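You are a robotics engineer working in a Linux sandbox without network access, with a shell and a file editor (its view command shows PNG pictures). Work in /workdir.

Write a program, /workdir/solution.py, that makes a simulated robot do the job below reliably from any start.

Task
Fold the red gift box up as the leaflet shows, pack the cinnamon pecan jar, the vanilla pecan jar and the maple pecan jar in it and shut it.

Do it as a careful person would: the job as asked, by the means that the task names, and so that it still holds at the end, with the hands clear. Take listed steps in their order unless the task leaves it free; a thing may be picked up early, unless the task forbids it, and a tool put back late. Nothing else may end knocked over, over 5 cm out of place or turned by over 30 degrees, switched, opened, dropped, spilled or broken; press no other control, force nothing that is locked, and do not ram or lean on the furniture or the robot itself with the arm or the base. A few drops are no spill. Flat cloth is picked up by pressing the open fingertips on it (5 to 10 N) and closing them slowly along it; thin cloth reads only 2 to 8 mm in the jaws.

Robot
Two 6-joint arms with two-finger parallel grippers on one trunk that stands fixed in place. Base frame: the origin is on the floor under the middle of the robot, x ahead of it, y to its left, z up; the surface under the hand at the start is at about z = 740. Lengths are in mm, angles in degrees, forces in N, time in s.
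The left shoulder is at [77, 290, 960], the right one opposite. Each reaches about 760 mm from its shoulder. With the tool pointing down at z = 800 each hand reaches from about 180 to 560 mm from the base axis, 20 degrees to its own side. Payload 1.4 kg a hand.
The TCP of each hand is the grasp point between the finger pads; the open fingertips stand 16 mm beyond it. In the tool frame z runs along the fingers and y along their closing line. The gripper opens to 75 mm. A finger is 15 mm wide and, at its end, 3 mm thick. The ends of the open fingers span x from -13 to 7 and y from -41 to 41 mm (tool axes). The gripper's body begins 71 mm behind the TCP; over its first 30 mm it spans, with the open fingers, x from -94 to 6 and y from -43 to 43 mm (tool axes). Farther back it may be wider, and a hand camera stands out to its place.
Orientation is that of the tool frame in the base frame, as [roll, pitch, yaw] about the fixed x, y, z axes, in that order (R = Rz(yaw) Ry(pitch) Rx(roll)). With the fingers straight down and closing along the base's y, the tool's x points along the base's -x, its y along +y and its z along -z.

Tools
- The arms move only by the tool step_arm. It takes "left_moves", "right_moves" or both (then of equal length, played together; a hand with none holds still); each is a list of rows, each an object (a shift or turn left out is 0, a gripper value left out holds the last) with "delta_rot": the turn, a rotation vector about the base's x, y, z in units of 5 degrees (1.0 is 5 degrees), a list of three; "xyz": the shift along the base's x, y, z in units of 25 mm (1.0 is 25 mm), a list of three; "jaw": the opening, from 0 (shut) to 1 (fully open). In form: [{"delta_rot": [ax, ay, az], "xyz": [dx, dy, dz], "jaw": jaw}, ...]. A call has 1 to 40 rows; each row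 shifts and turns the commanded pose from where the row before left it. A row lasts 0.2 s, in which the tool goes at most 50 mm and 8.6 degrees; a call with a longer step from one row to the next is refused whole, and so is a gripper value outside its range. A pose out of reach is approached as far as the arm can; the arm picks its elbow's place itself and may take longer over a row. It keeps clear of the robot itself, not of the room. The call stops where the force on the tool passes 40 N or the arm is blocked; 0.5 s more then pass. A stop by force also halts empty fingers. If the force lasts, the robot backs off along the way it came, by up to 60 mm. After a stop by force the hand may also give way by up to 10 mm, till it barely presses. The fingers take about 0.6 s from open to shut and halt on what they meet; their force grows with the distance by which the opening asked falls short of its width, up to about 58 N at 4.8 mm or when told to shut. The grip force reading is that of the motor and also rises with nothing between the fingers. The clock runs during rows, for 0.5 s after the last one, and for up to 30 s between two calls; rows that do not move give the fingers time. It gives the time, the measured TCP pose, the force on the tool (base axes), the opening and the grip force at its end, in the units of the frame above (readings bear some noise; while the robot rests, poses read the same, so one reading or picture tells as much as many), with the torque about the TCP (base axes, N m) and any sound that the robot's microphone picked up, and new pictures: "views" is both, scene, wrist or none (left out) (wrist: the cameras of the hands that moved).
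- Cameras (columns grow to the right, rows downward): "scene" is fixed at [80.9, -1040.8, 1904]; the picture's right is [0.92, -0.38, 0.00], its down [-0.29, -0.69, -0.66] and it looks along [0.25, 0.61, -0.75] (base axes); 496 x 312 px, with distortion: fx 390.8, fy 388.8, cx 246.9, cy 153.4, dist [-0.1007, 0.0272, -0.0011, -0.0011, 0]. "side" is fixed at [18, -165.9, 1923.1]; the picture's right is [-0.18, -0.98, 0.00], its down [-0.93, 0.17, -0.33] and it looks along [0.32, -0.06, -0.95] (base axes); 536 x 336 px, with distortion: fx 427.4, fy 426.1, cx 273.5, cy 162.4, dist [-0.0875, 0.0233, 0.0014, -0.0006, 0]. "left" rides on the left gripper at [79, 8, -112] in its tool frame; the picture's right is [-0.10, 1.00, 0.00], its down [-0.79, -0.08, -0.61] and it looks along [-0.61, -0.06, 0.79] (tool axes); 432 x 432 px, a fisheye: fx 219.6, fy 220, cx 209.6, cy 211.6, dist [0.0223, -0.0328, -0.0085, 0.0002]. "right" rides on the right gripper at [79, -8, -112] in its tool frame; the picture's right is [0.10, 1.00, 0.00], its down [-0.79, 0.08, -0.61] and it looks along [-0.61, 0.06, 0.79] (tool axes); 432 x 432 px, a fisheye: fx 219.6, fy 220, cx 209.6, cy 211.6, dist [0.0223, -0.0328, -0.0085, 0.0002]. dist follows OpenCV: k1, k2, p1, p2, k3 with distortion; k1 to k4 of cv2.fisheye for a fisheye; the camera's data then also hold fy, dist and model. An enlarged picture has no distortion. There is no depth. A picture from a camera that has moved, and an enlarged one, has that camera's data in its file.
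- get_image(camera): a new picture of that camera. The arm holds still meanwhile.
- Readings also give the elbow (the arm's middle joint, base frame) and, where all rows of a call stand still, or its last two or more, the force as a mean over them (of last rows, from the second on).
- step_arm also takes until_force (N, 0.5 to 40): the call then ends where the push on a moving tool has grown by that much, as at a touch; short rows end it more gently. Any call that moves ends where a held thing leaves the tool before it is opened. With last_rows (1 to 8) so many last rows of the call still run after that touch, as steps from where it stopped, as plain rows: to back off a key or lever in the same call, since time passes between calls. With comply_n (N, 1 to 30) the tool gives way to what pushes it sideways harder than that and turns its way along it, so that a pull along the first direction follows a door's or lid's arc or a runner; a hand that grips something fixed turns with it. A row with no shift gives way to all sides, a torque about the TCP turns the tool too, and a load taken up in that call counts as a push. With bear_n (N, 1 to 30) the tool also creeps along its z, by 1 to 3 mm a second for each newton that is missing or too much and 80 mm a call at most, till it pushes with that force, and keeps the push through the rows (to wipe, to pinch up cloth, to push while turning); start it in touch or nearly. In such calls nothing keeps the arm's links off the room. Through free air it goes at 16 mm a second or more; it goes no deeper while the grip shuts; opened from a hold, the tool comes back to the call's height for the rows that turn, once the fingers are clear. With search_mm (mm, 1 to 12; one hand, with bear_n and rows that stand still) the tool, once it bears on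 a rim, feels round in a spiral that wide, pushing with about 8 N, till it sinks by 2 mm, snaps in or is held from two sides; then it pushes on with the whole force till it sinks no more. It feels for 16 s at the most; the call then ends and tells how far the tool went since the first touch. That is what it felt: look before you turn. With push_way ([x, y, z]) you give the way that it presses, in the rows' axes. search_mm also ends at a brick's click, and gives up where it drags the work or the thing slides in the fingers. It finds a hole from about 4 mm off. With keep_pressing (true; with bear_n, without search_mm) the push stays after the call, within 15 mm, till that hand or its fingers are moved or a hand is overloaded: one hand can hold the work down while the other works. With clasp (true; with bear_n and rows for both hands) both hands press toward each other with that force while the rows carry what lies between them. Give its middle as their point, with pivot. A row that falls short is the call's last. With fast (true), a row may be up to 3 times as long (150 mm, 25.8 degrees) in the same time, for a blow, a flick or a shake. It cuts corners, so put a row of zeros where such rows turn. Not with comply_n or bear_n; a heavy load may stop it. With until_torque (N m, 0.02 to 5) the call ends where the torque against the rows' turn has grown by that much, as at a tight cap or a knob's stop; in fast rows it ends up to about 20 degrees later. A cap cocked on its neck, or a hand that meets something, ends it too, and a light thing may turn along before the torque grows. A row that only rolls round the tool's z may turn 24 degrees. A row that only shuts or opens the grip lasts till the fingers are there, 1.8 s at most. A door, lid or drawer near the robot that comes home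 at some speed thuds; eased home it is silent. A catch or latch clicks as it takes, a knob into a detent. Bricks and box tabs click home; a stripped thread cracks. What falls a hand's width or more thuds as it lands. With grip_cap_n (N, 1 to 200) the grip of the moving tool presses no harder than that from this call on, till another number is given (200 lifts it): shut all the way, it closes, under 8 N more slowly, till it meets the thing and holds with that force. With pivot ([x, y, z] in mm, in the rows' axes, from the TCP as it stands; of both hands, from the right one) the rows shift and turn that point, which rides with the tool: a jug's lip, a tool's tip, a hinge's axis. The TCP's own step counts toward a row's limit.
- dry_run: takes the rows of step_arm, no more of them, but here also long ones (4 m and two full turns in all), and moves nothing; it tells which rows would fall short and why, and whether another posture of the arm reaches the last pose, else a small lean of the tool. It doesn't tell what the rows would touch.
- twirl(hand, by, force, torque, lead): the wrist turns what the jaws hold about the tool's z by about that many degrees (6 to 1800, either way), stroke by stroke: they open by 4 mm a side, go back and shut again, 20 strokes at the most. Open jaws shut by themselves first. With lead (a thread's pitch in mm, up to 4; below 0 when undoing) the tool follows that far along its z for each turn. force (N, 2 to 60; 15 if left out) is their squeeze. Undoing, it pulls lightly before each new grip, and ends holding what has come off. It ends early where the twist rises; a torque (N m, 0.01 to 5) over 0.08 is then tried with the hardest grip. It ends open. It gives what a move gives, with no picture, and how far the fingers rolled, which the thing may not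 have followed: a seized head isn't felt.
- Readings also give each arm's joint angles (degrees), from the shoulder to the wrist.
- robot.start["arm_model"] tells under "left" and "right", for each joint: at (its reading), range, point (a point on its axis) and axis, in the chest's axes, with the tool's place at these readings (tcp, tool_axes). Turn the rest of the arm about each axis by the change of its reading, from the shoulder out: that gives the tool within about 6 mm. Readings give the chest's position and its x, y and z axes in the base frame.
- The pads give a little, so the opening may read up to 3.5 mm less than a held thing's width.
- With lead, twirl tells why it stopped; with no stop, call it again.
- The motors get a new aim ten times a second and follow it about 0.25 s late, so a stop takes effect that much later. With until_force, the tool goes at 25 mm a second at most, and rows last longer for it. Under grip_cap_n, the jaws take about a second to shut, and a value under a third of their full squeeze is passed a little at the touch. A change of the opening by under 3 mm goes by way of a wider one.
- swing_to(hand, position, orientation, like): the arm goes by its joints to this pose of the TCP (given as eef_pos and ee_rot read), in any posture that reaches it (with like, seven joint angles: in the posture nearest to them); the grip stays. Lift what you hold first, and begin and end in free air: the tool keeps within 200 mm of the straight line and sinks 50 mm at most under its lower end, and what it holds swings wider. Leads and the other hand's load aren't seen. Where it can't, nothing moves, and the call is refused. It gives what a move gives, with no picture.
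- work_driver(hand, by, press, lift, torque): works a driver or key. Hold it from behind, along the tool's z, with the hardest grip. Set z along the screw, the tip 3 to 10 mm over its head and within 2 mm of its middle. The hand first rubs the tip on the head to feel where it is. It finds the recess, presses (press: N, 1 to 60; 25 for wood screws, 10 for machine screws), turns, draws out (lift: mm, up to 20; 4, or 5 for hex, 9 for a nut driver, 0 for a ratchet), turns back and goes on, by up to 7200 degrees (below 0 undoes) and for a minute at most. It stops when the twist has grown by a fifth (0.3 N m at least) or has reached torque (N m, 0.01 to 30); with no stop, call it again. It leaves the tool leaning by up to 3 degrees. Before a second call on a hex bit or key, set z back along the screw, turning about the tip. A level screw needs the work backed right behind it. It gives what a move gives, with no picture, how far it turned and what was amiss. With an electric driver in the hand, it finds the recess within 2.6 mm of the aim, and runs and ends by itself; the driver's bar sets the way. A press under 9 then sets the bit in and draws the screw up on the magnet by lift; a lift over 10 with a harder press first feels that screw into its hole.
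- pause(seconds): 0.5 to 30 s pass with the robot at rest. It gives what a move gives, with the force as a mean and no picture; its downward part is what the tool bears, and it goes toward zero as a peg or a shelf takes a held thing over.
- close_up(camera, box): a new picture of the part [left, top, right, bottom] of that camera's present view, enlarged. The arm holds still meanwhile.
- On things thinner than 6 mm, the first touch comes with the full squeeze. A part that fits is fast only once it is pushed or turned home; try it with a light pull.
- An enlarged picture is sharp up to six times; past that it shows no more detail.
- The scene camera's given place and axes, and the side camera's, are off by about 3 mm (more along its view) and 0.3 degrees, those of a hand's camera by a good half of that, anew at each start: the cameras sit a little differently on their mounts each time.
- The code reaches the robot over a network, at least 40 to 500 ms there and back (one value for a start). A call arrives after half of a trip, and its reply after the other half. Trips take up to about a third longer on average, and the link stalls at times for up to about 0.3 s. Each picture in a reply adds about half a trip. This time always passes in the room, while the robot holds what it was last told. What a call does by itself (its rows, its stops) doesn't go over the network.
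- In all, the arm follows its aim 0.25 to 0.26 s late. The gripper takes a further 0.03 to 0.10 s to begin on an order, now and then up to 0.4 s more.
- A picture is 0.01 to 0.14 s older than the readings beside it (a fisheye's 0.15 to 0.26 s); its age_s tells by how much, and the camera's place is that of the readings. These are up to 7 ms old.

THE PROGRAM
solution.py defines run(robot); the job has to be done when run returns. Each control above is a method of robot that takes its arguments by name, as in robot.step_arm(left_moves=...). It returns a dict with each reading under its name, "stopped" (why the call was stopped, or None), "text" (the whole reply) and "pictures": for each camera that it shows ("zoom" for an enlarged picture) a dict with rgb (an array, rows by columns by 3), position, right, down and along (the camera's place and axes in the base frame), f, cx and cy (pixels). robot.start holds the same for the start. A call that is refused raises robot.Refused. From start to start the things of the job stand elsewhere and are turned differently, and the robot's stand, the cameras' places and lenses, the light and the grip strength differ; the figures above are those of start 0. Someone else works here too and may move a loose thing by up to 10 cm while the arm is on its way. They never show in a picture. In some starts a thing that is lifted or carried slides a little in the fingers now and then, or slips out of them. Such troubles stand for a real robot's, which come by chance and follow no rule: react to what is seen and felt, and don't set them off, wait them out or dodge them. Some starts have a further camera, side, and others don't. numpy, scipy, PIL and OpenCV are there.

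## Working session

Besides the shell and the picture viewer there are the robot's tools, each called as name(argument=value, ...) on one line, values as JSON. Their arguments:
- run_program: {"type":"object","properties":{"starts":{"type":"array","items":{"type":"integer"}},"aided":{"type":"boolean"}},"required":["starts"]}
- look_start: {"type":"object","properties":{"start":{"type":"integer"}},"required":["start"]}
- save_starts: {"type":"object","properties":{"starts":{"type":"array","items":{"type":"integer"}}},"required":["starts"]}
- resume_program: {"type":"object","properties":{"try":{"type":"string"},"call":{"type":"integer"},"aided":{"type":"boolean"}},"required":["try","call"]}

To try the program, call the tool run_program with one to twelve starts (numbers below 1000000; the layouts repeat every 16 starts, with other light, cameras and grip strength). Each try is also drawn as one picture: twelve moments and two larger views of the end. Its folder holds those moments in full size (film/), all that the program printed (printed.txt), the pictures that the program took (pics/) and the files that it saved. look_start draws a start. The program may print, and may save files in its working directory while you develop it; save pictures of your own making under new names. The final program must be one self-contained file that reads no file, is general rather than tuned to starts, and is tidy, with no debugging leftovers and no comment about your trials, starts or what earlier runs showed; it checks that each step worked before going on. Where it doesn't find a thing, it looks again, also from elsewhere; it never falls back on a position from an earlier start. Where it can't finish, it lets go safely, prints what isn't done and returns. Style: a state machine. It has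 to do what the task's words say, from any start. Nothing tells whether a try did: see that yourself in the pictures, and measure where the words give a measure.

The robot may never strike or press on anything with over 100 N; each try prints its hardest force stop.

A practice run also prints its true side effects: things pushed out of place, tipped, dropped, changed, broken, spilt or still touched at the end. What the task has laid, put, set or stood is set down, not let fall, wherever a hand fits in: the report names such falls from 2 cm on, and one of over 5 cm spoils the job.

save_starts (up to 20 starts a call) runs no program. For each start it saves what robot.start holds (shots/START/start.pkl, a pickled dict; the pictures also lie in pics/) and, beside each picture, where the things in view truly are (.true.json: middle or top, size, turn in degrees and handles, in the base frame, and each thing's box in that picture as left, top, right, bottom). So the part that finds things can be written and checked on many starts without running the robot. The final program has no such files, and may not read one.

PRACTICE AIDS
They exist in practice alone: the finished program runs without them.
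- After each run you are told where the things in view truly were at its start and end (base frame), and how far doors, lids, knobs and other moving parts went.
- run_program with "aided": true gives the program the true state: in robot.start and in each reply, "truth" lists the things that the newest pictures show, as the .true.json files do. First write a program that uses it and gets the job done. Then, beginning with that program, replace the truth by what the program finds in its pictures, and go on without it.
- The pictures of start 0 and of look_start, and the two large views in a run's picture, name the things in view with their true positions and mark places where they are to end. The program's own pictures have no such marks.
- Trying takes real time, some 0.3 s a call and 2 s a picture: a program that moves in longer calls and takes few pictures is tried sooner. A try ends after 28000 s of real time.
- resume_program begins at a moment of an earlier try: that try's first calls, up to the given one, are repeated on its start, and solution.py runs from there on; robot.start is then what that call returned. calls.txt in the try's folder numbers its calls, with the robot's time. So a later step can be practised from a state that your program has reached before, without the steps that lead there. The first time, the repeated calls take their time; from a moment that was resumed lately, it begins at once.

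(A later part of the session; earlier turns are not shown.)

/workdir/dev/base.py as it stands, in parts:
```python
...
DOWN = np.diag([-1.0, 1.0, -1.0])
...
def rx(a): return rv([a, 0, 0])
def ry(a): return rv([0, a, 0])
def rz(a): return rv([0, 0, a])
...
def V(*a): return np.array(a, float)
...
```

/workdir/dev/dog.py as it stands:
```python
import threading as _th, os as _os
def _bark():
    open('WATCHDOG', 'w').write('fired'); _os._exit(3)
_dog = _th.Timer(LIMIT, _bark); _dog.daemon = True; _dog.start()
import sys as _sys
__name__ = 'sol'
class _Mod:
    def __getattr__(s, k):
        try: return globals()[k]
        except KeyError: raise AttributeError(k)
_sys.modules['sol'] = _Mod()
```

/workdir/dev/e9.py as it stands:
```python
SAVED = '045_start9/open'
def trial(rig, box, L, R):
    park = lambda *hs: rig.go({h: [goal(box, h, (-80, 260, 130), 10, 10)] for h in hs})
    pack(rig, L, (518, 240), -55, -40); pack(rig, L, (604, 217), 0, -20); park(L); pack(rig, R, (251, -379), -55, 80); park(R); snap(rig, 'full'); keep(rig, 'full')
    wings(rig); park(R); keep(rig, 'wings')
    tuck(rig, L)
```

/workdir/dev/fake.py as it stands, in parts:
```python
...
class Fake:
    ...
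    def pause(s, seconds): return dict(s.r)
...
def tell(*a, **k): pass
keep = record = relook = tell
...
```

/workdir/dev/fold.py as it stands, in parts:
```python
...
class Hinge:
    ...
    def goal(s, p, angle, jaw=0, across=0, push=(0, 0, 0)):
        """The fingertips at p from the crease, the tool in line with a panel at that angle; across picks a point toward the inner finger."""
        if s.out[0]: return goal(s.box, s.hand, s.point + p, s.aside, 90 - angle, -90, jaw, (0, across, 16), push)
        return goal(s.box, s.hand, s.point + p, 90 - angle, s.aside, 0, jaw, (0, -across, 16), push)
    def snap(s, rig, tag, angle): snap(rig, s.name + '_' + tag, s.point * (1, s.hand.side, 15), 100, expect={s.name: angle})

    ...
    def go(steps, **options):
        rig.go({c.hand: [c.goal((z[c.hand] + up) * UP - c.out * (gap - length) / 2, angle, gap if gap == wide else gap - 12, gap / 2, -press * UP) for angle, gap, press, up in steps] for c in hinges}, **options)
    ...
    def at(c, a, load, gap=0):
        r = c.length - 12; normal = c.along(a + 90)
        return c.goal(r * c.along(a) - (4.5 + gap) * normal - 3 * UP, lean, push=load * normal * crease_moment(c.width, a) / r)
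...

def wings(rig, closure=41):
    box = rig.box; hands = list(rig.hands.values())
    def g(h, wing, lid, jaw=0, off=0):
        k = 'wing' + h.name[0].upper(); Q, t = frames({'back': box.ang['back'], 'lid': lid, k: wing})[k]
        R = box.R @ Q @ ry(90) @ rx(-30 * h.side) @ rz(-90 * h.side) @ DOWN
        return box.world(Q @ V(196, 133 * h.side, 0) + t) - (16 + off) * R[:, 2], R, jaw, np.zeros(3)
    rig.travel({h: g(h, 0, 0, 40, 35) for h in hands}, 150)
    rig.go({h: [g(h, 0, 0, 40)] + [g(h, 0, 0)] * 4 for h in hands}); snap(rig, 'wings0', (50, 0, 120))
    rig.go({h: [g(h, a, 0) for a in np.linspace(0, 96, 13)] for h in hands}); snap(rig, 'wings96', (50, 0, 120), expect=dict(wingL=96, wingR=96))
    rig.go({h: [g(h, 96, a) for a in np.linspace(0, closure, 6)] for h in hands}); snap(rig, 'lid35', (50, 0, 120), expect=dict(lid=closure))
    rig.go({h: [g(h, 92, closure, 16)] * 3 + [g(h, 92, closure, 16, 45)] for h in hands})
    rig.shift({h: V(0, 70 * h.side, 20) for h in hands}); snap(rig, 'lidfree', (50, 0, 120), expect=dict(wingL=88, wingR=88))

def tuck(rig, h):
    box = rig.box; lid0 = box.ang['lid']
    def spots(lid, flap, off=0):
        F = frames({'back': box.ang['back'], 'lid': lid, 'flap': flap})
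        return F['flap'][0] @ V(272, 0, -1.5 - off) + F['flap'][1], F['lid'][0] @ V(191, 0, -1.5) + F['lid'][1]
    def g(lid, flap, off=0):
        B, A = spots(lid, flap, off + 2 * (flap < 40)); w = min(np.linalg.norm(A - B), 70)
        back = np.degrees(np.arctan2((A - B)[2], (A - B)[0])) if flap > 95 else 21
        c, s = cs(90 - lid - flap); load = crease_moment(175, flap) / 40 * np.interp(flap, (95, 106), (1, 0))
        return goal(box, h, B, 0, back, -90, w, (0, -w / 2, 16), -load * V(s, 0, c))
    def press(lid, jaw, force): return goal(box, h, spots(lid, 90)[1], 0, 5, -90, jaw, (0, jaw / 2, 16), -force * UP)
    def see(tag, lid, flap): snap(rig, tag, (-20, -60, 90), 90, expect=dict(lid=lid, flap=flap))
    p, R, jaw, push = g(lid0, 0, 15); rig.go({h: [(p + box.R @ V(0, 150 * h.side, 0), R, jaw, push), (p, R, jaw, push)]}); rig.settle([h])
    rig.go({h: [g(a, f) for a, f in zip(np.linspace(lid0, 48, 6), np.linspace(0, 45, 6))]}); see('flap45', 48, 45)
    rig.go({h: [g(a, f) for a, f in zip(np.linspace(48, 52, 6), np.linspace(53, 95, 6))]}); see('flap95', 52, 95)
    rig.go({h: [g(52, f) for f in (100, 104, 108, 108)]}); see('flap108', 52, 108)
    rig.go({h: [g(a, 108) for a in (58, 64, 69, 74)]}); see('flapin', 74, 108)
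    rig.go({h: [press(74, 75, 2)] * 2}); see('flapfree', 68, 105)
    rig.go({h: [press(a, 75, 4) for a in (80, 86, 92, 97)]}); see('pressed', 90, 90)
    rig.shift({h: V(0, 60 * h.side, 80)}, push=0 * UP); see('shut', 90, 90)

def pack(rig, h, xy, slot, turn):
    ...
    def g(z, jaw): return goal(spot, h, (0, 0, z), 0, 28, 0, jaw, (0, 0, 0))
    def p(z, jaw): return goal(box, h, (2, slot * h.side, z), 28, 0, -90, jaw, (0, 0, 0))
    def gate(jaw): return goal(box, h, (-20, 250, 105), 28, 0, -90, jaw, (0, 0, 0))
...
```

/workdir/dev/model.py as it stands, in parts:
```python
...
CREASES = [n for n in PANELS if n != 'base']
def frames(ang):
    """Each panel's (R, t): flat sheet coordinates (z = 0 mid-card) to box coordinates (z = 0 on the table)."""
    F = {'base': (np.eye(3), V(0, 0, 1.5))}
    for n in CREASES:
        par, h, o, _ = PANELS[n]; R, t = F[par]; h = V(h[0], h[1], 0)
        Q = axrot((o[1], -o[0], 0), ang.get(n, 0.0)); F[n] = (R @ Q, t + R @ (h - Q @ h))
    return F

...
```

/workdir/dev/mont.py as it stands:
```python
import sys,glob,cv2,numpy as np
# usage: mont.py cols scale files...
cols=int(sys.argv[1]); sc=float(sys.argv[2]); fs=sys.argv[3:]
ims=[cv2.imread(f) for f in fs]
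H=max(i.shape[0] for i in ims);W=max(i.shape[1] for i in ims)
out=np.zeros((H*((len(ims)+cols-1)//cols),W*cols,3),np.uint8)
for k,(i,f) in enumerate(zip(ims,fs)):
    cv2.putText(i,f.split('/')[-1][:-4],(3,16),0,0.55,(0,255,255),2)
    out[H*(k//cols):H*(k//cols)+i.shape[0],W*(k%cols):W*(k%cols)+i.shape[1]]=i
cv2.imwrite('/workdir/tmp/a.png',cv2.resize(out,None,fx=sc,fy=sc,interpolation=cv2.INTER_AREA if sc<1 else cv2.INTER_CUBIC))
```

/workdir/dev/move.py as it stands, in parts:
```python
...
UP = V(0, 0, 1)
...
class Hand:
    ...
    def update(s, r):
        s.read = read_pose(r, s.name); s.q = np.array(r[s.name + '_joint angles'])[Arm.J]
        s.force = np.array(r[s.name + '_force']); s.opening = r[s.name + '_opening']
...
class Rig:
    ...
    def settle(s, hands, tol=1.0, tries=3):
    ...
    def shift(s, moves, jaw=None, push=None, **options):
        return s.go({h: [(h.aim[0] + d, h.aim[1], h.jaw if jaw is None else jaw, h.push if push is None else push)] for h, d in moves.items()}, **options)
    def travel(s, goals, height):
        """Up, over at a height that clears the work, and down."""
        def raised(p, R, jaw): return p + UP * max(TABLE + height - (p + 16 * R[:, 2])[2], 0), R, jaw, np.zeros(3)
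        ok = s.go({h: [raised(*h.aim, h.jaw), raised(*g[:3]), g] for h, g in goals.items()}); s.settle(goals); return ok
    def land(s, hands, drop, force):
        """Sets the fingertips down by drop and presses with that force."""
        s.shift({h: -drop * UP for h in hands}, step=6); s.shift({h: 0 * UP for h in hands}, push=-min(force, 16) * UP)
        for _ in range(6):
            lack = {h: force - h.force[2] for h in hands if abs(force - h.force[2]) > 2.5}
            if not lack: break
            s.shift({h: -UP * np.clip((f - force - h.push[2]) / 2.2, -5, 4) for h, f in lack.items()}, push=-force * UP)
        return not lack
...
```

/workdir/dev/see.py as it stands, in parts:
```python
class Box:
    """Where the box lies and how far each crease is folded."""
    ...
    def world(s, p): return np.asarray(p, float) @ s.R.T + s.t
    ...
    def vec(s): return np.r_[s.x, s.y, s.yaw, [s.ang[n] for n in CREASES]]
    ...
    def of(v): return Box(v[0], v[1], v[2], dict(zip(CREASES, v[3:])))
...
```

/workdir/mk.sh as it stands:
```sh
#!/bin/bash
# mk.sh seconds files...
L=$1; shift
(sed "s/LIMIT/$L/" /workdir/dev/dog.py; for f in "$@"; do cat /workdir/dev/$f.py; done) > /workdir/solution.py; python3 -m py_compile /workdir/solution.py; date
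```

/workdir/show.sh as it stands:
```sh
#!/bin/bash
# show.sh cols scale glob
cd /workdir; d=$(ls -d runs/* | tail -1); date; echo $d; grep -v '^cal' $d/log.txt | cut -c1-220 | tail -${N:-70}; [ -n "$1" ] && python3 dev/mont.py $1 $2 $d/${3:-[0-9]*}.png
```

```bash
cd /workdir && ./show.sh 5 0.7
```

```text
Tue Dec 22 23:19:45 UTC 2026
runs/046_start9
   jar | l 83,240,12 e 1,1,0 F 1,0,1 o46 | r -84,-231,129 e -1,-1,-1 F -1,0,0 o0
   set | l 3,-63,21 e 1,0,5 F 1,0,1 o46
   packed | l 4,-65,96 e 2,-3,1 F 0,0,-2 o56
# 317 packed t 509.6 box 437 -2 741 -1 0 back=83 bearR=89 fearR=89 front=87 innerR=98 lid=-1 outerR=89 topL=79 topR=81
   jar | l 171,219,12 e 0,0,-1 F -2,0,0 o46
   set | l 1,-9,19 e -1,-1,4 F 1,0,1 o46
   packed | l 3,-9,96 e 1,-2,0 F -2,2,0 o56
# 330 packed t 534.0 box 437 -2 741 -1 0 back=83 bearL=89 fearL=89 front=87 innerL=100 innerR=98 outerL=89 outerR=89 topL=79 topR=81
   jar | l -78,258,133 e 2,-2,3 F 1,0,0 o0 | r -179,-373,13 e -1,0,0 F 0,0,0 o47
   > 343 the right forearm leant on something, up to 6 N
   set | r 9,-22,44 e 7,25,28 F -5,-4,29 o47
   > 344 the right forearm leant on something, up to 5 N
   packed | r 1,-46,95 e -1,2,-1 F -1,0,-1 o57
# 345 packed t 561.1 box 437 -3 741 -1 0 back=83 bearR=89 fearR=89 front=87 innerR=98 outerR=89 topL=79 topR=80
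   full | r -79,-257,131 e 1,3,1 F 4,0,0 o0
# 347 full t 564.9 box 437 -3 741 -1 0 fearL=89 fearR=89 innerL=100 outerL=89 outerR=89 topL=79 topR=80
KEEP full 347
TROUBLE the left hand cannot reach [518. 154. 924. -30.   7. -89.] [ 11.8  64.   19.7  87.9  58.7 -77.6]
   trouble
# 348 trouble t 564.9 box 437 -3 741 -1 0 fearL=89 fearR=89 innerL=100 outerL=89 outerR=89 topL=79 topR=80
KEEP trouble 348
```

View /workdir/tmp/a.png

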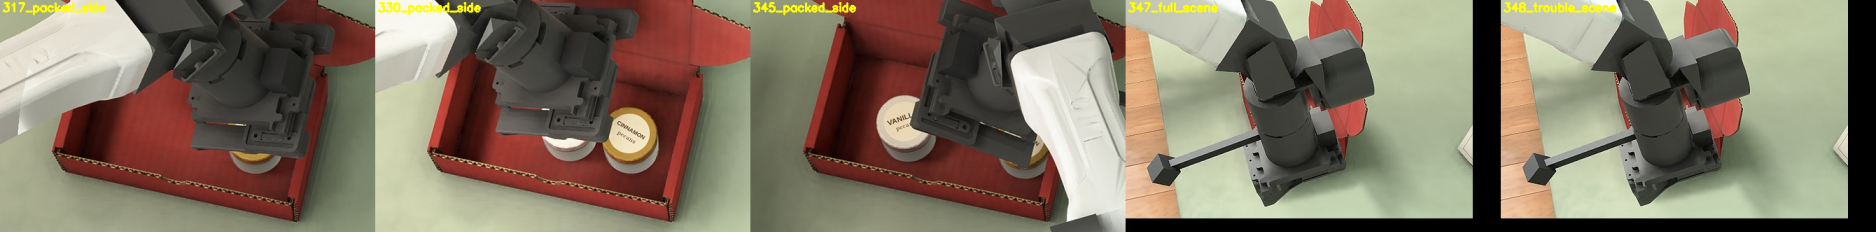

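```bash
cd /workdir && python3 - <<'E'
s=open('dev/fold.py').read()
s=s.replace("(2, slot * h.side, z)","(2, slot, z)")
a=s.index('def wings('); b=s.index('def tuck(')
s=s[:a]+'''def wings(rig, closure=42):
    box = rig.box; hands = list(rig.hands.values()); first = 100 - box.ang['back']
    def g(h, wing, lid, jaw=0, off=0):
        k = 'wing' + h.name[0].upper(); (Q, t), (A, _) = (frames({'back': box.ang['back'], 'lid': a, k: wing})[k] for a in (lid, max(lid, first)))
        R = box.R @ A @ ry(90) @ rx(-np.interp(wing, (0, 90), (36, 30)) * h.side) @ rz(-90 * h.side) @ DOWN
        return box.world(Q @ V(196, 133 * h.side, 0) + t) - (16 + off) * R[:, 2], R, jaw, np.zeros(3)
    rig.travel({h: g(h, 0, 0, 40, 30) for h in hands}, 150)
    rig.go({h: [g(h, 0, 0, 40)] + [g(h, 0, 3)] * 4 + [g(h, 0, first)] for h in hands}); snap(rig, 'wings0', (50, 0, 120), cams=('side',), expect=dict(lid=first))
    rig.go({h: [g(h, a, np.interp(a, (0, 50), (first, 8))) for a in np.linspace(0, 96, 13)] for h in hands}); snap(rig, 'wings96', (50, 0, 120), expect=dict(wingL=96, wingR=96, lid=8))
    rig.go({h: [g(h, 96, a) for a in np.linspace(8, closure, 6)] for h in hands}); snap(rig, 'lid35', (50, 0, 120), expect=dict(lid=closure))
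    rig.go({h: [g(h, 92, closure, 16)] * 3 + [g(h, 92, closure, 16, 45)] for h in hands})
    rig.shift({h: V(0, 70 * h.side, 20) for h in hands}); snap(rig, 'lidfree', (50, 0, 120), cams=('side',), expect=dict(wingL=88, wingR=88))

'''+s[b:]
s=s.replace(" + [g(h, 0, first)] for h"," for h").replace("np.interp(a, (0, 50), (first, 8))","5").replace("expect=dict(lid=first)","expect=dict(lid=3)")
open('dev/fold.py','w').write(s)
E
cat > dev/e10.py <<'E'
SAVED = None
def trial(rig, box, L, R):
    box.ang.update({k: 90 for k in CREASES}); box.ang.update(lid=0, flap=0, wingL=0, wingR=0, back=83)
    rig.go({h: [goal(box, h, (-80, 230, 130), 0, 10)] for h in (L, R)})
    wings(rig); rig.go({R: [goal(box, R, (-80, 230, 130), 0, 10)]})
    tuck(rig, L)
E
./mk.sh 600 base model see move exp fold e10; python3 dev/fake.py 437 -2 -1
sed -i 's/(-80, 260, 130), 10, 10)/(-80, 260, 130) if h is L else (-170, 420, 130), 10, 0, 0 if h is L else -60)/' dev/e9.py; ./mk.sh 1200 base model see move exp fold e9
```

```text
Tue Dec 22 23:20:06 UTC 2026
wings0         t=8  | l:finger-wingL 0 z-1..16, r:finger-wingR 0 z-1..16
wings96        t=14  | l:finger-wingL 0 z-1..16, r:finger-wingR 0 z-1..16
lid35          t=16  | l:finger-flap 2 z-48..-48, l:finger-wingL 0 z1..16, r:finger-flap 2 z-48..-48, r:finger-wingR 0 z1..16
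lidfree        t=19  | 
flap45         t=27  | l:finger-flap 0 z13..16
flap95         t=29  | l:finger-flap 0 z13..16
flap108        t=31  | l:finger-lid 0 z13..16, l:finger-flap 0 z13..16
flapin         t=33  | l:finger-lid 0 z13..16, l:finger-flap 0 z13..16
flapfree       t=35  | l:finger-lid 0 z5..13
pressed        t=36  | l:finger-lid 0 z7..13
shut           t=38  | 
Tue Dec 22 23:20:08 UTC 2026
```

resume_program(try="045_start9", call=303, aided=true)

```text
start 9: the program ran to its end; ended at 595 s after 60 calls; force stops 0; side effects: none; picture: runs/047_start9/film.png
truly, at the start (base frame, mm): red gift box middle [388.0, 30.0, 741.0], turned -82.0 degrees; cinnamon pecan jar middle [518.0, 240.0, 761.0], turned -59.0 degrees; red gift box inside top [392.0, 31.0, 743.0], turned -82.0 degrees; vanilla pecan jar middle [604.0, 217.0, 761.0], turned 11.0 degrees; maple pecan jar middle [361.0, -273.0, 761.0], turned -90.0 degrees; red gift box right front ear middle [319.0, -106.0, 741.0], turned to -0.0 degrees (shut 90.0, open 0.0); red gift box right outer wall middle [407.0, -104.0, 741.0], turned to -0.0 degrees (shut 90.0, open 0.0); red gift box front wall middle [300.0, 18.0, 741.0], turned to 0.0 degrees (shut 90.0, open 0.0); red gift box right wall top middle [412.0, -140.0, 741.0], turned to 0.0 degrees (shut 90.0, open 0.0); red gift box right inner wall middle [417.0, -175.0, 741.0], turned to 0.0 degrees (shut 90.0, open 0.0); red gift box right back ear middle [492.0, -81.0, 741.0], turned to 0.0 degrees (shut 90.0, open 0.0); large flame ring middle [355.0, 380.0, 749.0], turned -81.0 degrees; red gift box back wall middle [476.0, 43.0, 741.0], turned to -0.0 degrees (shut 90.0, open 0.0); red gift box left front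 ear middle [284.0, 142.0, 741.0], turned to -0.0 degrees (shut 90.0, open 0.0); red gift box left outer wall middle [369.0, 165.0, 741.0], turned to -0.0 degrees (shut 90.0, open 0.0); red gift box right lid wing middle [579.0, -60.0, 741.0], turned to 0.0 degrees (shut 90.0, open 0.0)
truly, at the end (base frame, mm): red gift box middle [473.0, -10.0, 741.0], turned -84.0 degrees; cinnamon pecan jar middle [476.0, -65.0, 764.0], turned -101.0 degrees; red gift box inside top [477.0, -9.0, 743.0], turned -84.0 degrees; vanilla pecan jar middle [467.0, -11.0, 764.0], turned -52.0 degrees; maple pecan jar middle [462.0, 43.0, 764.0], turned -75.0 degrees; red gift box left lid wing middle [499.0, 101.0, 857.0], turned to 50.0 degrees (shut 90.0, open 0.0); red gift box left wall top middle [463.0, 90.0, 807.0], turned to 79.1 degrees (shut 90.0, open 0.0); red gift box left front ear middle [431.0, 87.0, 774.0], turned to 89.5 degrees (shut 90.0, open 0.0); red gift box left outer wall middle [463.0, 93.0, 774.0], turned to 89.6 degrees (shut 90.0, open 0.0); red gift box left inner wall middle [464.0, 86.0, 776.0], turned to 100.2 degrees (shut 90.0, open 0.0); red gift box left back ear middle [498.0, 93.0, 775.0], turned to 89.5 degrees (shut 90.0, open 0.0); red gift box front wall middle [415.0, -16.0, 774.0], turned to 87.3 degrees (shut 90.0, open 0.0); red gift box tuck flap middle [515.0, -6.0, 943.0], turned to -0.5 degrees (shut 90.0, open 0.0); red gift box lid middle [528.0, -4.0, 860.0], turned to 16.2 degrees (shut 90.0, open 0.0); red gift box back wall middle [533.0, -4.0, 774.0], turned to 83.3 degrees (shut 90.0, open 0.0); ramekin middle [495.0, -320.0, 763.0], turned -86.0 degrees
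truly, parts that move: red gift box right front ear turns from 90 (shut) to 0 (open) degrees: -0 at the start, -0 to 89.5 on the way, 89.5 at the end; red gift box right outer wall turns from 90 (shut) to 0 (open) degrees: -0 at the start, -0 to 89.6 on the way, 89.6 at the end; red gift box front wall turns from 90 (shut) to 0 (open) degrees: 0 at the start, 0 to 87.4 on the way, 87.3 at the end; red gift box right wall top turns from 90 (shut) to 0 (open) degrees: 0 at the start, 0 to 81.2 on the way, 81.2 at the end; red gift box right inner wall turns from 90 (shut) to 0 (open) degrees: 0 at the start, 0 to 98.1 on the way, 98.1 at the end; red gift box right back ear turns from 90 (shut) to 0 (open) degrees: 0 at the start, 0 to 89.7 on the way, 89.7 at the end; red gift box back wall turns from 90 (shut) to 0 (open) degrees: -0 at the start, -0 to 83.3 on the way, 83.3 at the end; red gift box left front ear turns from 90 (shut) to 0 (open) degrees: -0 at the start, -0 to 89.5 on the way, 89.5 at the end
```

```bash
cd /workdir && ./show.sh 5 0.7 | tail -n +10
```

```text
# 332 packed t 536.4 box 437 -2 741 -1 0 back=83 bearL=89 fearL=89 front=87 innerL=100 innerR=98 outerL=89 outerR=89 topL=79 topR=81
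   jar | l -78,260,132 e 2,0,2 F 0,0,0 o0 | r -178,-372,13 e 0,0,0 F -1,1,0 o47
   set | r 3,63,19 e 1,0,3 F -1,-1,6 o47
   packed | r 2,63,94 e 0,0,-2 F 0,1,-2 o57
# 346 packed t 563.3 box 437 -2 741 -1 0 back=83 bearL=89 fearL=89 front=87 innerL=100 outerL=89 topL=79 topR=81
   full | r -167,-419,129 e 3,1,-1 F -2,3,-1 o0
# 348 full t 567.7 box 437 -2 741 -1 0 bearL=89 fearL=89 front=87 innerL=100 outerL=89 topL=79
KEEP full 348
   wings0 | l 70,133,143 e 0,0,3 F 1,3,6 o1 | r 71,-133,144 e 2,0,4 F 1,-3,8 o2
# 354 wings0 t 577.2 box 453 -3 742 0 0 bearL=89 bearR=89 innerL=100 innerR=98 lid=16 outerL=89 outerR=89 topL=79 topR=81
   wings96 | l 24,85,142 e -2,-2,1 F -4,3,1 o1 | r 27,-87,143 e 1,1,2 F 1,1,0 o1
# 356 wings96 t 583.7 box 468 -8 743 3 1 bearL=89 innerL=100 innerR=98 lid=13 outerL=89 outerR=89 topL=79 topR=81 wingL=91 wingR=97
   lid35 | l -10,86,108 e 2,-1,4 F 1,-2,3 o1 | r -9,-86,109 e 3,2,6 F 0,-1,1 o1
# 358 lid35 t 586.2 box 474 -10 742 6 0 bearL=89 fearL=89 fearR=89 innerL=100 innerR=98 outerL=89 outerR=89 topL=79 topR=81 wingL=90 wingR=98
   lidfree | l -46,157,142 e 0,-2,0 F 1,-1,-1 o16 | r -58,-158,145 e 3,1,2 F 2,1,-2 o15
# 361 lidfree t 590.2 box 473 -10 741 6 0 bearL=89 fearL=89 fearR=89 innerL=100 innerR=98 outerL=89 outerR=89 topL=79 topR=81 wingL=50 wingR=54
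KEEP wings 362
TROUBLE the left hand cannot reach [493.  -8. 967.   2. -21. -84.] [ 43.2  59.1  25.   79.6 104.9 -43.2]
   trouble | r -171,-418,132 e -1,2,2 F -2,2,1 o0
# 363 trouble t 594.0 box 473 -10 741 6 0 back=83 bearL=89 fearL=89 front=87 innerL=100 lid=16 outerL=89 topL=79 wingL=50
KEEP trouble 363
```

View /workdir/tmp/a.png

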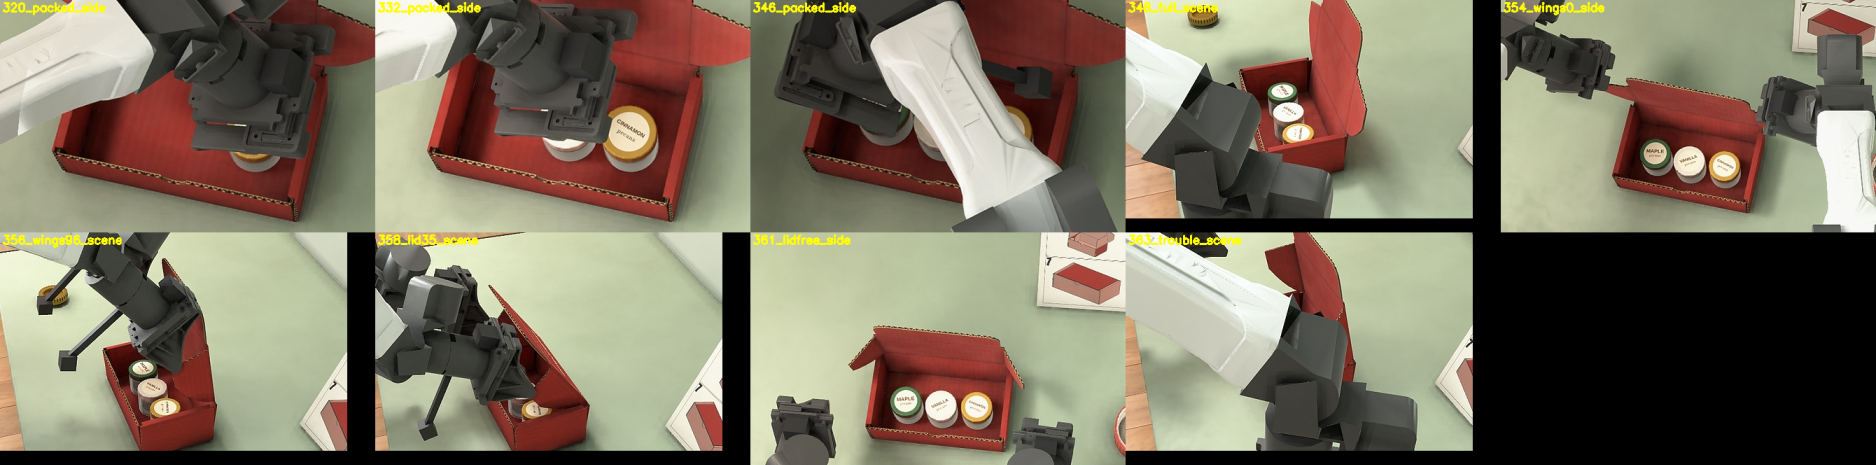

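```bash
cd /workdir && python3 - <<'E'
s=open('dev/fold.py').read()
a=s.index('def wings('); b=s.index('def tuck(')
s=s[:a]+'''def wings(rig, closure=42):
    box = Box.of(rig.box.vec()); L, R = hands = list(rig.hands.values()); first = 98 - box.ang['back']
    def g(h, wing, lid, jaw=0, off=0):
        k = 'wing' + h.name[0].upper(); (Q, t), (A, _) = (frames({'back': box.ang['back'], 'lid': a, k: wing})[k] for a in (lid, max(lid, first)))
        R = box.R @ A @ ry(90) @ rx(-np.interp(wing, (0, 90), (36, 30)) * h.side) @ rz(-90 * h.side) @ DOWN
        return box.world(Q @ V(196, 133 * h.side, 0) + t) - (16 + off) * R[:, 2], R, jaw, np.zeros(3)
    def on_lid(lid, off=0, y=55):
        Q, t = frames({'back': box.ang['back'], 'lid': lid})['lid']; return goal(box, L, Q @ V(212, y, -3 - off) + t, 35, 0, -90)
    def leave(h):
        rig.go({h: [g(h, 92, closure, 16)] * 3 + [g(h, 92, closure, 16, 45)]}); rig.shift({h: V(0, 90 * h.side, 30)})
    rig.travel({h: g(h, 0, 0, 40, 30) for h in hands}, 150)
    rig.go({h: [g(h, 0, 0, 40), g(h, 0, 0, 20), g(h, 0, 0, 12), g(h, 0, first, 12), g(h, 0, first)] for h in hands}); snap(rig, 'wings0', (50, 0, 120), cams=('side',), expect=dict(lid=first))
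    rig.go({h: [g(h, a, np.interp(a, (0, 50), (first, 8))) for a in np.linspace(0, 96, 13)] for h in hands}); snap(rig, 'wings96', (50, 0, 120), expect=dict(wingL=96, wingR=96, lid=8))
    rig.go({h: [g(h, 96, a) for a in np.linspace(8, closure, 6)] for h in hands})
    leave(L); rig.go({L: [on_lid(closure, 25, 140), on_lid(closure, 25), on_lid(closure, 2)]}); snap(rig, 'onlid', (0, 0, 150), 60, cams=('side',), expect=dict(lid=closure))
    leave(R); rig.go({L: [on_lid(a) for a in np.linspace(closure, 80, 6)]}); snap(rig, 'lid80', (0, 0, 110), 60, cams=('side',), expect=dict(lid=80))
    rig.go({L: [on_lid(40, 15), on_lid(40, 25, 140)]}); snap(rig, 'lidfree', (0, 0, 130), 60, cams=('side',), expect=dict(wingL=88, wingR=88, lid=50))

'''+s[b:]
s=s.replace("np.linspace(lid0, 48, 6)","np.linspace(lid0, max(lid0, 48), 6)").replace("np.linspace(48, 52, 6)","np.linspace(max(lid0, 48), 52, 6)").replace("    box = rig.box; lid0 = box.ang['lid']","    box = Box.of(rig.box.vec()); lid0 = box.ang['lid']").replace("(-20, -60, 90), 90, expect","(-30, -60, 105), 60, expect")
open('dev/fold.py','w').write(s)
E
./mk.sh 600 base model see move exp fold e10; python3 dev/fake.py 437 -2 -1
cat > dev/e9.py <<'E'
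SAVED = '047_start9/full'
def trial(rig, box, L, R):
    wings(rig); rig.go({R: [goal(box, R, (-190, 400, 130), 10, 0, -60)]}); keep(rig, 'wings')
    tuck(rig, L)
E
./mk.sh 1200 base model see move exp fold e9
```

```text
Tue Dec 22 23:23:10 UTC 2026
wings0         t=8  | l:finger-wingL 0 z-1..16, r:finger-wingR 0 z-1..16
wings96        t=14  | l:finger-wingL 0 z-1..16, r:finger-wingR 0 z-1..16
onlid          t=23  | l:finger-lid 0 z7..16, r:finger-flap 2 z-48..-48, r:finger-wingR 0 z1..16
lid80          t=29  | l:finger-lid 0 z10..16
lidfree        t=31  | 
flap45         t=38  | l:finger-flap 0 z7..16
flap95         t=40  | l:finger-flap 0 z13..16
flap108        t=42  | l:finger-lid 0 z13..16, l:finger-flap 0 z13..16
flapin         t=44  | l:finger-lid 0 z13..16, l:finger-flap 0 z13..16
flapfree       t=45  | l:finger-lid 0 z5..13
pressed        t=47  | l:finger-lid 0 z7..13
shut           t=48  | 
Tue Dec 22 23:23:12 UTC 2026
```

resume_program(try="047_start9", call=348, aided=true)

```text
start 9: the program ran to its end; ended at 609 s after 21 calls; force stops 0; side effects: none; picture: runs/048_start9/film.png
truly, at the start (base frame, mm): red gift box middle [388.0, 30.0, 741.0], turned -82.0 degrees; cinnamon pecan jar middle [518.0, 240.0, 761.0], turned -59.0 degrees; red gift box inside top [392.0, 31.0, 743.0], turned -82.0 degrees; vanilla pecan jar middle [604.0, 217.0, 761.0], turned 11.0 degrees; maple pecan jar middle [361.0, -273.0, 761.0], turned -90.0 degrees; red gift box right front ear middle [319.0, -106.0, 741.0], turned to -0.0 degrees (shut 90.0, open 0.0); red gift box right outer wall middle [407.0, -104.0, 741.0], turned to -0.0 degrees (shut 90.0, open 0.0); red gift box front wall middle [300.0, 18.0, 741.0], turned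 to 0.0 degrees (shut 90.0, open 0.0); red gift box right wall top middle [412.0, -140.0, 741.0], turned to 0.0 degrees (shut 90.0, open 0.0); red gift box right inner wall middle [417.0, -175.0, 741.0], turned to 0.0 degrees (shut 90.0, open 0.0); red gift box right back ear middle [492.0, -81.0, 741.0], turned to 0.0 degrees (shut 90.0, open 0.0); large flame ring middle [355.0, 380.0, 749.0], turned -81.0 degrees; red gift box back wall middle [476.0, 43.0, 741.0], turned to -0.0 degrees (shut 90.0, open 0.0); red gift box left front ear middle [284.0, 142.0, 741.0], turned to -0.0 degrees (shut 90.0, open 0.0); red gift box left outer wall middle [369.0, 165.0, 741.0], turned to -0.0 degrees (shut 90.0, open 0.0); red gift box right lid wing middle [579.0, -60.0, 741.0], turned to 0.0 degrees (shut 90.0, open 0.0)
truly, at the end (base frame, mm): red gift box middle [388.0, -13.0, 741.0], turned -69.0 degrees; cinnamon pecan jar middle [409.0, -63.0, 764.0], turned -88.0 degrees; red gift box inside top [392.0, -11.0, 743.0], turned -69.0 degrees; vanilla pecan jar middle [385.0, -14.0, 764.0], turned -38.0 degrees; maple pecan jar middle [368.0, 39.0, 764.0], turned -59.0 degrees; red gift box left lid wing middle [379.0, 92.0, 856.0], turned to 68.0 degrees (shut 90.0, open 0.0); red gift box lid middle [436.0, 6.0, 860.0], turned to 17.3 degrees (shut 90.0, open 0.0); red gift box tuck flap middle [420.0, 0.0, 942.0], turned to 0.2 degrees (shut 90.0, open 0.0); red gift box left wall top middle [352.0, 81.0, 807.0], turned to 79.1 degrees (shut 90.0, open 0.0); red gift box left inner wall middle [353.0, 77.0, 776.0], turned to 100.2 degrees (shut 90.0, open 0.0); red gift box left outer wall middle [351.0, 84.0, 774.0], turned to 89.6 degrees (shut 90.0, open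 0.0); red gift box back wall middle [444.0, 9.0, 774.0], turned to 84.6 degrees (shut 90.0, open 0.0); red gift box left front ear middle [321.0, 69.0, 774.0], turned to 89.5 degrees (shut 90.0, open 0.0); ramekin middle [495.0, -320.0, 763.0], turned -86.0 degrees; red gift box right lid wing middle [453.0, -97.0, 856.0], turned to 65.7 degrees (shut 90.0, open 0.0); red gift box front wall middle [334.0, -34.0, 774.0], turned to 87.3 degrees (shut 90.0, open 0.0)
truly, parts that move: red gift box right front ear turns from 90 (shut) to 0 (open) degrees: -0 at the start, -0 to 89.5 on the way, 89.5 at the end; red gift box right outer wall turns from 90 (shut) to 0 (open) degrees: -0 at the start, -0 to 89.6 on the way, 89.6 at the end; red gift box front wall turns from 90 (shut) to 0 (open) degrees: 0 at the start, 0 to 87.4 on the way, 87.3 at the end; red gift box right wall top turns from 90 (shut) to 0 (open) degrees: 0 at the start, 0 to 81.2 on the way, 81.2 at the end; red gift box right inner wall turns from 90 (shut) to 0 (open) degrees: 0 at the start, 0 to 98.1 on the way, 98.1 at the end; red gift box right back ear turns from 90 (shut) to 0 (open) degrees: 0 at the start, 0 to 89.6 on the way, 89.5 at the end; red gift box back wall turns from 90 (shut) to 0 (open) degrees: -0 at the start, -0 to 84.6 on the way, 84.6 at the end; red gift box left front ear turns from 90 (shut) to 0 (open) degrees: -0 at the start, -0 to 89.5 on the way, 89.5 at the end
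```

```bash
cd /workdir && ./show.sh 4 0.8
```

```text
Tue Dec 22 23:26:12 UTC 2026
runs/048_start9
   wings0 | l 56,131,140 e 2,-2,1 F 4,1,1 o2 | r 56,-132,141 e 2,1,1 F 4,-1,1 o2
# 354 wings0 t 578.1 box 437 -2 742 -1 0 bearL=89 bearR=89 innerL=100 innerR=98 lid=13 outerL=89 outerR=89 topL=79 topR=81
   wings96 | l 18,85,141 e -4,-2,2 F -3,4,2 o2 | r 24,-89,142 e 2,-2,3 F -3,-2,-2 o2
# 356 wings96 t 584.6 box 442 -10 744 3 2 bearL=89 innerL=100 innerR=98 lid=8 outerL=89 outerR=89 topL=79 topR=81 wingL=90 wingR=98
   onlid | l 22,59,147 e 6,-3,4 F 5,-2,0 o0 | r -20,-78,106 e 3,0,3 F 0,-1,3 o2
# 361 onlid t 595.3 box 438 -5 741 2 0 bearR=89 front=87 innerL=100 innerR=98 lid=37 outerR=89 topL=79 topR=81 wingL=86 wingR=98
   lid80 | l -13,56,101 e 6,-3,5 F 3,0,1 o0 | r -59,-173,155 e 2,1,3 F 2,2,-1 o15
# 365 lid80 t 601.1 box 389 -12 741 21 0 back=84 bearL=89 fearL=89 innerL=100 lid=27 outerL=89 topL=79 topR=81 wingL=82 wingR=82
   lidfree | l 138,106,156 e 1,-2,-2 F -1,0,-1 o0
# 367 lidfree t 603.6 box 388 -13 741 21 0 bearL=89 bearR=89 innerL=100 innerR=98 lid=17 outerR=89 topL=79 topR=81 wingL=68 wingR=65
KEEP wings 368
TROUBLE the left hand cannot reach [460.  14. 985.   8. -20. -69.] [ 43.8  52.5  32.6  82.4 108.1 -27.7]
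   trouble | l 139,107,156 e 57,107,-74 F 4,-3,-1 o0 | r -188,-399,133 e 2,1,3 F -2,2,-1 o0
# 369 trouble t 607.9 box 388 -13 741 21 0 back=84 bearL=89 fearL=89 innerL=100 lid=17 outerL=89 topL=79 wingL=68 wingR=65
KEEP trouble 369
```

View /workdir/tmp/a.png

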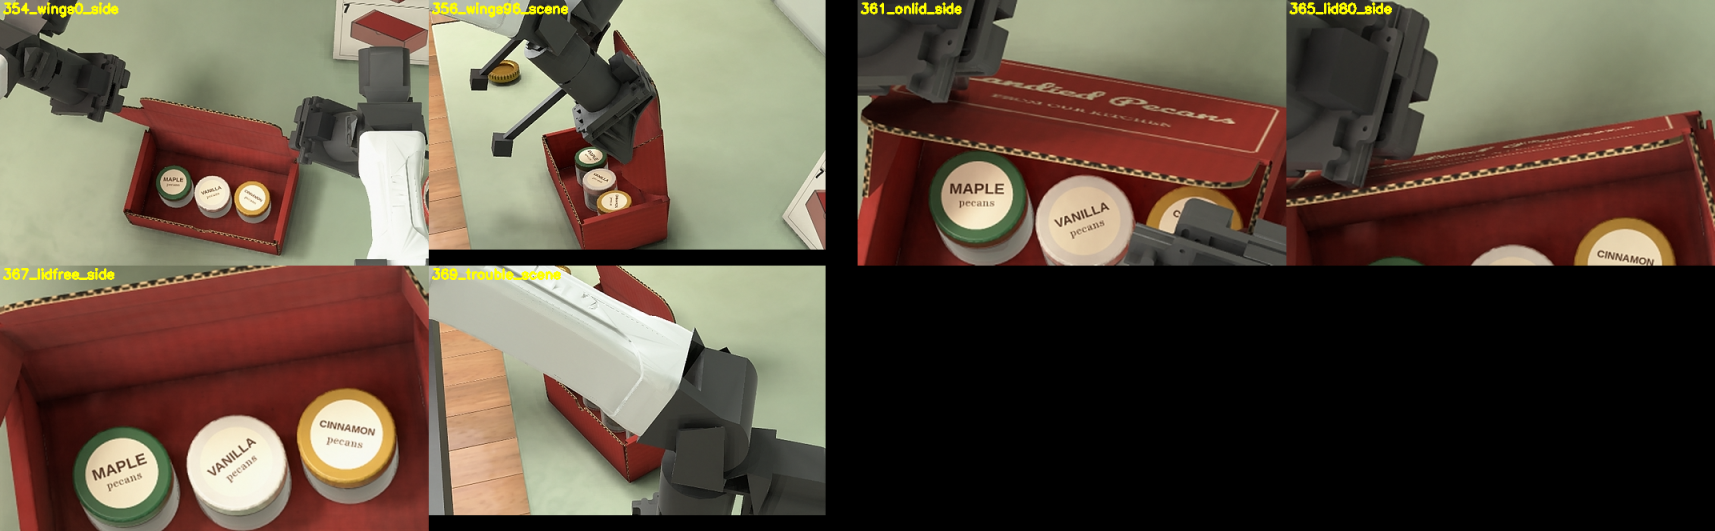

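```bash
cd /workdir && python3 - <<'E'
s=open('dev/fold.py').read()
a=s.index('def wings('); b=s.index('def tuck(')
s=s[:a]+'''def wings(rig, place):
    box = Box.of(rig.box.vec()); L, R = hands = list(rig.hands.values()); first = 98 - box.ang['back']
    def g(h, wing, lid, jaw=0, off=0, at=place):
        k = 'wing' + h.name[0].upper(); (Q, t), (A, _) = (frames({'back': box.ang['back'], 'lid': a, k: wing})[k] for a in (lid, max(lid, first * (1 - wing / 90))))
        R = at.R @ A @ ry(90) @ rx(-np.interp(wing, (0, 90), (36, 30)) * h.side) @ rz(-90 * h.side) @ DOWN
        return at.world(Q @ V(196, 133 * h.side, 0) + t) - (16 + off) * R[:, 2], R, jaw, np.zeros(3)
    rig.travel({h: g(h, 0, 0, 40, 30, box) for h in hands}, 150)
    rig.go({h: [g(h, 0, a, jaw, 0, box) for a, jaw in ((0, 40), (0, 20), (0, 12), (first, 12), (first, 0))] for h in hands})
    rig.go({h: [g(h, a, np.interp(a, (0, 50), (first, 8))) for a in list(np.linspace(0, 100, 13)) + [80, 60]] + [g(h, 55, 6, 30)] * 3 + [g(h, 55, 6, 30, 45)] for h in hands})
    snap(rig, 'creased', (50, 0, 140), 80, cams=('side',), expect=dict(wingL=50, wingR=50, lid=2))
    if 'FAKE' in globals(): rig.box.x = place.x

def squeeze(rig, closure=60):
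    box = rig.box; hands = list(rig.hands.values()); lid0 = box.ang['lid']
    def g(h, wing, lid, force=0, off=0):
        k = 'wing' + h.name[0].upper(); Q, t = frames({'back': box.ang['back'], 'lid': lid, 'wingL': wing})['wingL']
        return goal(box, h, Q @ V(198, 124, -4) + t + V(0, off, 0), 45, 8, push=V(0, -force, -force / 3))
    rig.go({h: [g(h, 50, lid0, 0, 45)] for h in hands}); rig.settle(hands)
    rig.go({h: [g(h, a, lid0, (a - 50) / 16) for a in range(50, 101, 10)] for h in hands}); snap(rig, 'squeezed', (50, 0, 140), 80, cams=('side',), expect=dict(wingL=100, wingR=100))
    rig.go({h: [g(h, 100, a, 3) for a in np.linspace(lid0, closure, 9)] for h in hands}); snap(rig, 'lowered', (0, 0, 120), 80, cams=('side',), expect=dict(lid=closure))
    rig.go({h: [g(h, 90, closure, 0, 45)] for h in hands}); snap(rig, 'left', (0, 0, 120), 80, cams=('side',), expect=dict(wingL=88, wingR=88))

def pin(rig, h):
    def g(y, z): return goal(rig.box, h, (-5, y, z), 35, 5, 0, 10, (0, -6, 16))
    rig.go({h: [g(125, 71)]}); rig.settle([h]); rig.go({h: [g(98, 71)]}); rig.settle([h]); rig.land([h], 3, 22); tell(rig, 'pinned', rig.box)

'''+s[b:]
open('dev/fold.py','w').write(s)
E
cat > dev/e10.py <<'E'
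SAVED = None
def trial(rig, box, L, R):
    box.ang.update({k: 90 for k in CREASES}); box.ang.update(lid=0, flap=0, wingL=0, wingR=0, back=83)
    rig.go({h: [goal(box, h, (-80, 230, 130), 0, 10)] for h in (L, R)})
    wings(rig, Box(410, 0, 0)); squeeze(rig); pin(rig, R)
    tuck(rig, L)
E
./mk.sh 600 base model see move exp fold e10; python3 dev/fake.py 437 -2 -1
cat > dev/e9.py <<'E'
SAVED = '047_start9/full'
def trial(rig, box, L, R):
    wings(rig, Box(410, 0, 0)); keep(rig, 'creased'); squeeze(rig); keep(rig, 'lowered'); pin(rig, R)
    tuck(rig, L); rig.shift({R: V(0, -60, 60)}, push=0 * UP); rig.robot.pause(seconds=3); snap(rig, 'end', (0, 0, 60), 80, cams=('scene', 'side'))
E
./mk.sh 1200 base model see move exp fold e9
```

```text
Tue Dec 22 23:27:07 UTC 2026
creased        t=16 hands=19(arms) | 
squeezed       t=20  | l:finger-wingL 0 z13..16, r:finger-wingR 0 z13..16
lowered        t=23  | l:finger-wingL 0 z11..16, r:finger-wingR 0 z11..16
left           t=24  | 
flap45         t=34  | r:finger-outerR 1 z16..16, r:finger-topR 0 z13..16, r:finger-innerR 0 z16..16, r:finger-wingR 0 z13..16
flap95         t=36  | l:finger-flap 0 z13..16, r:finger-outerR 1 z16..16, r:finger-topR 0 z13..16, r:finger-innerR 0 z16..16, r:finger-wingR 0 z13..16
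flap108        t=38  | l:finger-lid 0 z13..16, l:finger-flap 0 z13..16, r:finger-outerR 1 z16..16, r:finger-topR 0 z13..16, r:finger-innerR 0 z16..16, r:finger-wingR 0 z13..16
flapin         t=40 hands=19(finger/body) | l:finger-lid 0 z13..16, l:finger-flap 0 z13..16, r:finger-outerR 1 z16..16, r:finger-topR 0 z13..16, r:finger-innerR 0 z16..16, r:finger-wingR 1 z16..16
flapfree       t=41 hands=17(finger/body) | l:finger-lid 0 z5..13, r:finger-outerR 1 z16..16, r:finger-topR 0 z13..16, r:finger-innerR 0 z16..16, r:finger-wingR 1 z16..16
pressed        t=43 hands=14(body/body) | l:finger-lid 0 z7..13, r:finger-outerR 1 z16..16, r:finger-topR 0 z13..16, r:finger-innerR 0 z16..16, r:finger-wingR 2 z16..16
shut           t=44  | r:finger-outerR 1 z16..16, r:finger-topR 0 z13..16, r:finger-innerR 0 z16..16, r:finger-wingR 2 z16..16
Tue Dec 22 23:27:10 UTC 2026
```

```bash
cd /workdir && sed -i 's/(-5, y, z), 35, 5, 0, 10, (0, -6, 16))/(-5, y, z), 48, 5, 0, 10, (0, -5, 16))/; s/g(98, 71)/g(98.5, 71)/' dev/fold.py && ./mk.sh 600 base model see move exp fold e10; python3 dev/fake.py 437 -2 -1 | cut -c1-60; ./mk.sh 1200 base model see move exp fold e9
```

```text
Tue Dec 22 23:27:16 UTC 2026
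creased        t=16 hands=19(arms) | 
squeezed       t=20  | l:finger-wingL 0 z13..16, r:finger-wi
lowered        t=23  | l:finger-wingL 0 z11..16, r:finger-wi
left           t=24  | 
flap45         t=34  | r:finger-outerR 0 z16..16, r:finger-t
flap95         t=36  | l:finger-flap 0 z13..16, r:finger-out
flap108        t=38  | l:finger-lid 0 z13..16, l:finger-flap
flapin         t=39  | l:finger-lid 0 z13..16, l:finger-flap
flapfree       t=41  | l:finger-lid 0 z5..13, r:finger-outer
pressed        t=43  | l:finger-lid 0 z7..13, r:finger-lid 4
shut           t=44  | r:finger-lid 4 z16..16, r:finger-oute
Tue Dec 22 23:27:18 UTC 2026
```

resume_program(try="047_start9", call=348, aided=true)

```text
start 9: the program ran to its end; ended at 636 s after 43 calls; force stops 0; side effects: none; picture: runs/049_start9/film.png
truly, at the start (base frame, mm): red gift box middle [388.0, 30.0, 741.0], turned -82.0 degrees; cinnamon pecan jar middle [518.0, 240.0, 761.0], turned -59.0 degrees; red gift box inside top [392.0, 31.0, 743.0], turned -82.0 degrees; vanilla pecan jar middle [604.0, 217.0, 761.0], turned 11.0 degrees; maple pecan jar middle [361.0, -273.0, 761.0], turned -90.0 degrees; red gift box right front ear middle [319.0, -106.0, 741.0], turned to -0.0 degrees (shut 90.0, open 0.0); red gift box right outer wall middle [407.0, -104.0, 741.0], turned to -0.0 degrees (shut 90.0, open 0.0); red gift box front wall middle [300.0, 18.0, 741.0], turned to 0.0 degrees (shut 90.0, open 0.0); red gift box right wall top middle [412.0, -140.0, 741.0], turned to 0.0 degrees (shut 90.0, open 0.0); red gift box right inner wall middle [417.0, -175.0, 741.0], turned to 0.0 degrees (shut 90.0, open 0.0); red gift box right back ear middle [492.0, -81.0, 741.0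], turned to 0.0 degrees (shut 90.0, open 0.0); large flame ring middle [355.0, 380.0, 749.0], turned -81.0 degrees; red gift box back wall middle [476.0, 43.0, 741.0], turned to -0.0 degrees (shut 90.0, open 0.0); red gift box left front ear middle [284.0, 142.0, 741.0], turned to -0.0 degrees (shut 90.0, open 0.0); red gift box left outer wall middle [369.0, 165.0, 741.0], turned to -0.0 degrees (shut 90.0, open 0.0); red gift box right lid wing middle [579.0, -60.0, 741.0], turned to 0.0 degrees (shut 90.0, open 0.0)
truly, at the end (base frame, mm): red gift box middle [408.0, -8.0, 741.0], turned -86.0 degrees; cinnamon pecan jar middle [411.0, -61.0, 764.0], turned -106.0 degrees; red gift box inside top [412.0, -8.0, 743.0], turned -86.0 degrees; vanilla pecan jar middle [406.0, -8.0, 764.0], turned -54.0 degrees; maple pecan jar middle [404.0, 46.0, 764.0], turned -75.0 degrees; red gift box right lid wing middle [468.0, -111.0, 863.0], turned to 50.6 degrees (shut 90.0, open 0.0); red gift box left wall top middle [402.0, 92.0, 807.0], turned to 78.9 degrees (shut 90.0, open 0.0); red gift box right wall top middle [415.0, -108.0, 807.0], turned to 80.8 degrees (shut 90.0, open 0.0); red gift box left lid wing middle [453.0, 103.0, 863.0], turned to 50.7 degrees (shut 90.0, open 0.0); red gift box left front ear middle [368.0, 90.0, 774.0], turned to 89.5 degrees (shut 90.0, open 0.0); red gift box right outer wall middle [415.0, -111.0, 774.0], turned to 89.6 degrees (shut 90.0, open 0.0); red gift box right front ear middle [381.0, -110.0, 774.0], turned to 89.5 degrees (shut 90.0, open 0.0); red gift box right inner wall middle [415.0, -104.0, 776.0], turned to 98.5 degrees (shut 90.0, open 0.0); red gift box left inner wall middle [402.0, 88.0, 776.0], turned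 to 100.3 degrees (shut 90.0, open 0.0); red gift box left outer wall middle [401.0, 95.0, 774.0], turned to 89.6 degrees (shut 90.0, open 0.0); red gift box right back ear middle [450.0, -105.0, 775.0], turned to 89.8 degrees (shut 90.0, open 0.0)
truly, parts that move: red gift box right front ear turns from 90 (shut) to 0 (open) degrees: -0 at the start, -0 to 89.5 on the way, 89.5 at the end; red gift box right outer wall turns from 90 (shut) to 0 (open) degrees: -0 at the start, -0 to 89.9 on the way, 89.6 at the end; red gift box front wall turns from 90 (shut) to 0 (open) degrees: 0 at the start, 0 to 87.4 on the way, 85.7 at the end; red gift box right wall top turns from 90 (shut) to 0 (open) degrees: 0 at the start, 0 to 81.2 on the way, 80.8 at the end; red gift box right inner wall turns from 90 (shut) to 0 (open) degrees: 0 at the start, 0 to 98.5 on the way, 98.5 at the end; red gift box right back ear turns from 90 (shut) to 0 (open) degrees: 0 at the start, 0 to 90.4 on the way, 89.8 at the end; red gift box back wall turns from 90 (shut) to 0 (open) degrees: -0 at the start, -0 to 83.1 on the way, 83.1 at the end; red gift box left front ear turns from 90 (shut) to 0 (open) degrees: -0 at the start, -0 to 89.5 on the way, 89.5 at the end
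```

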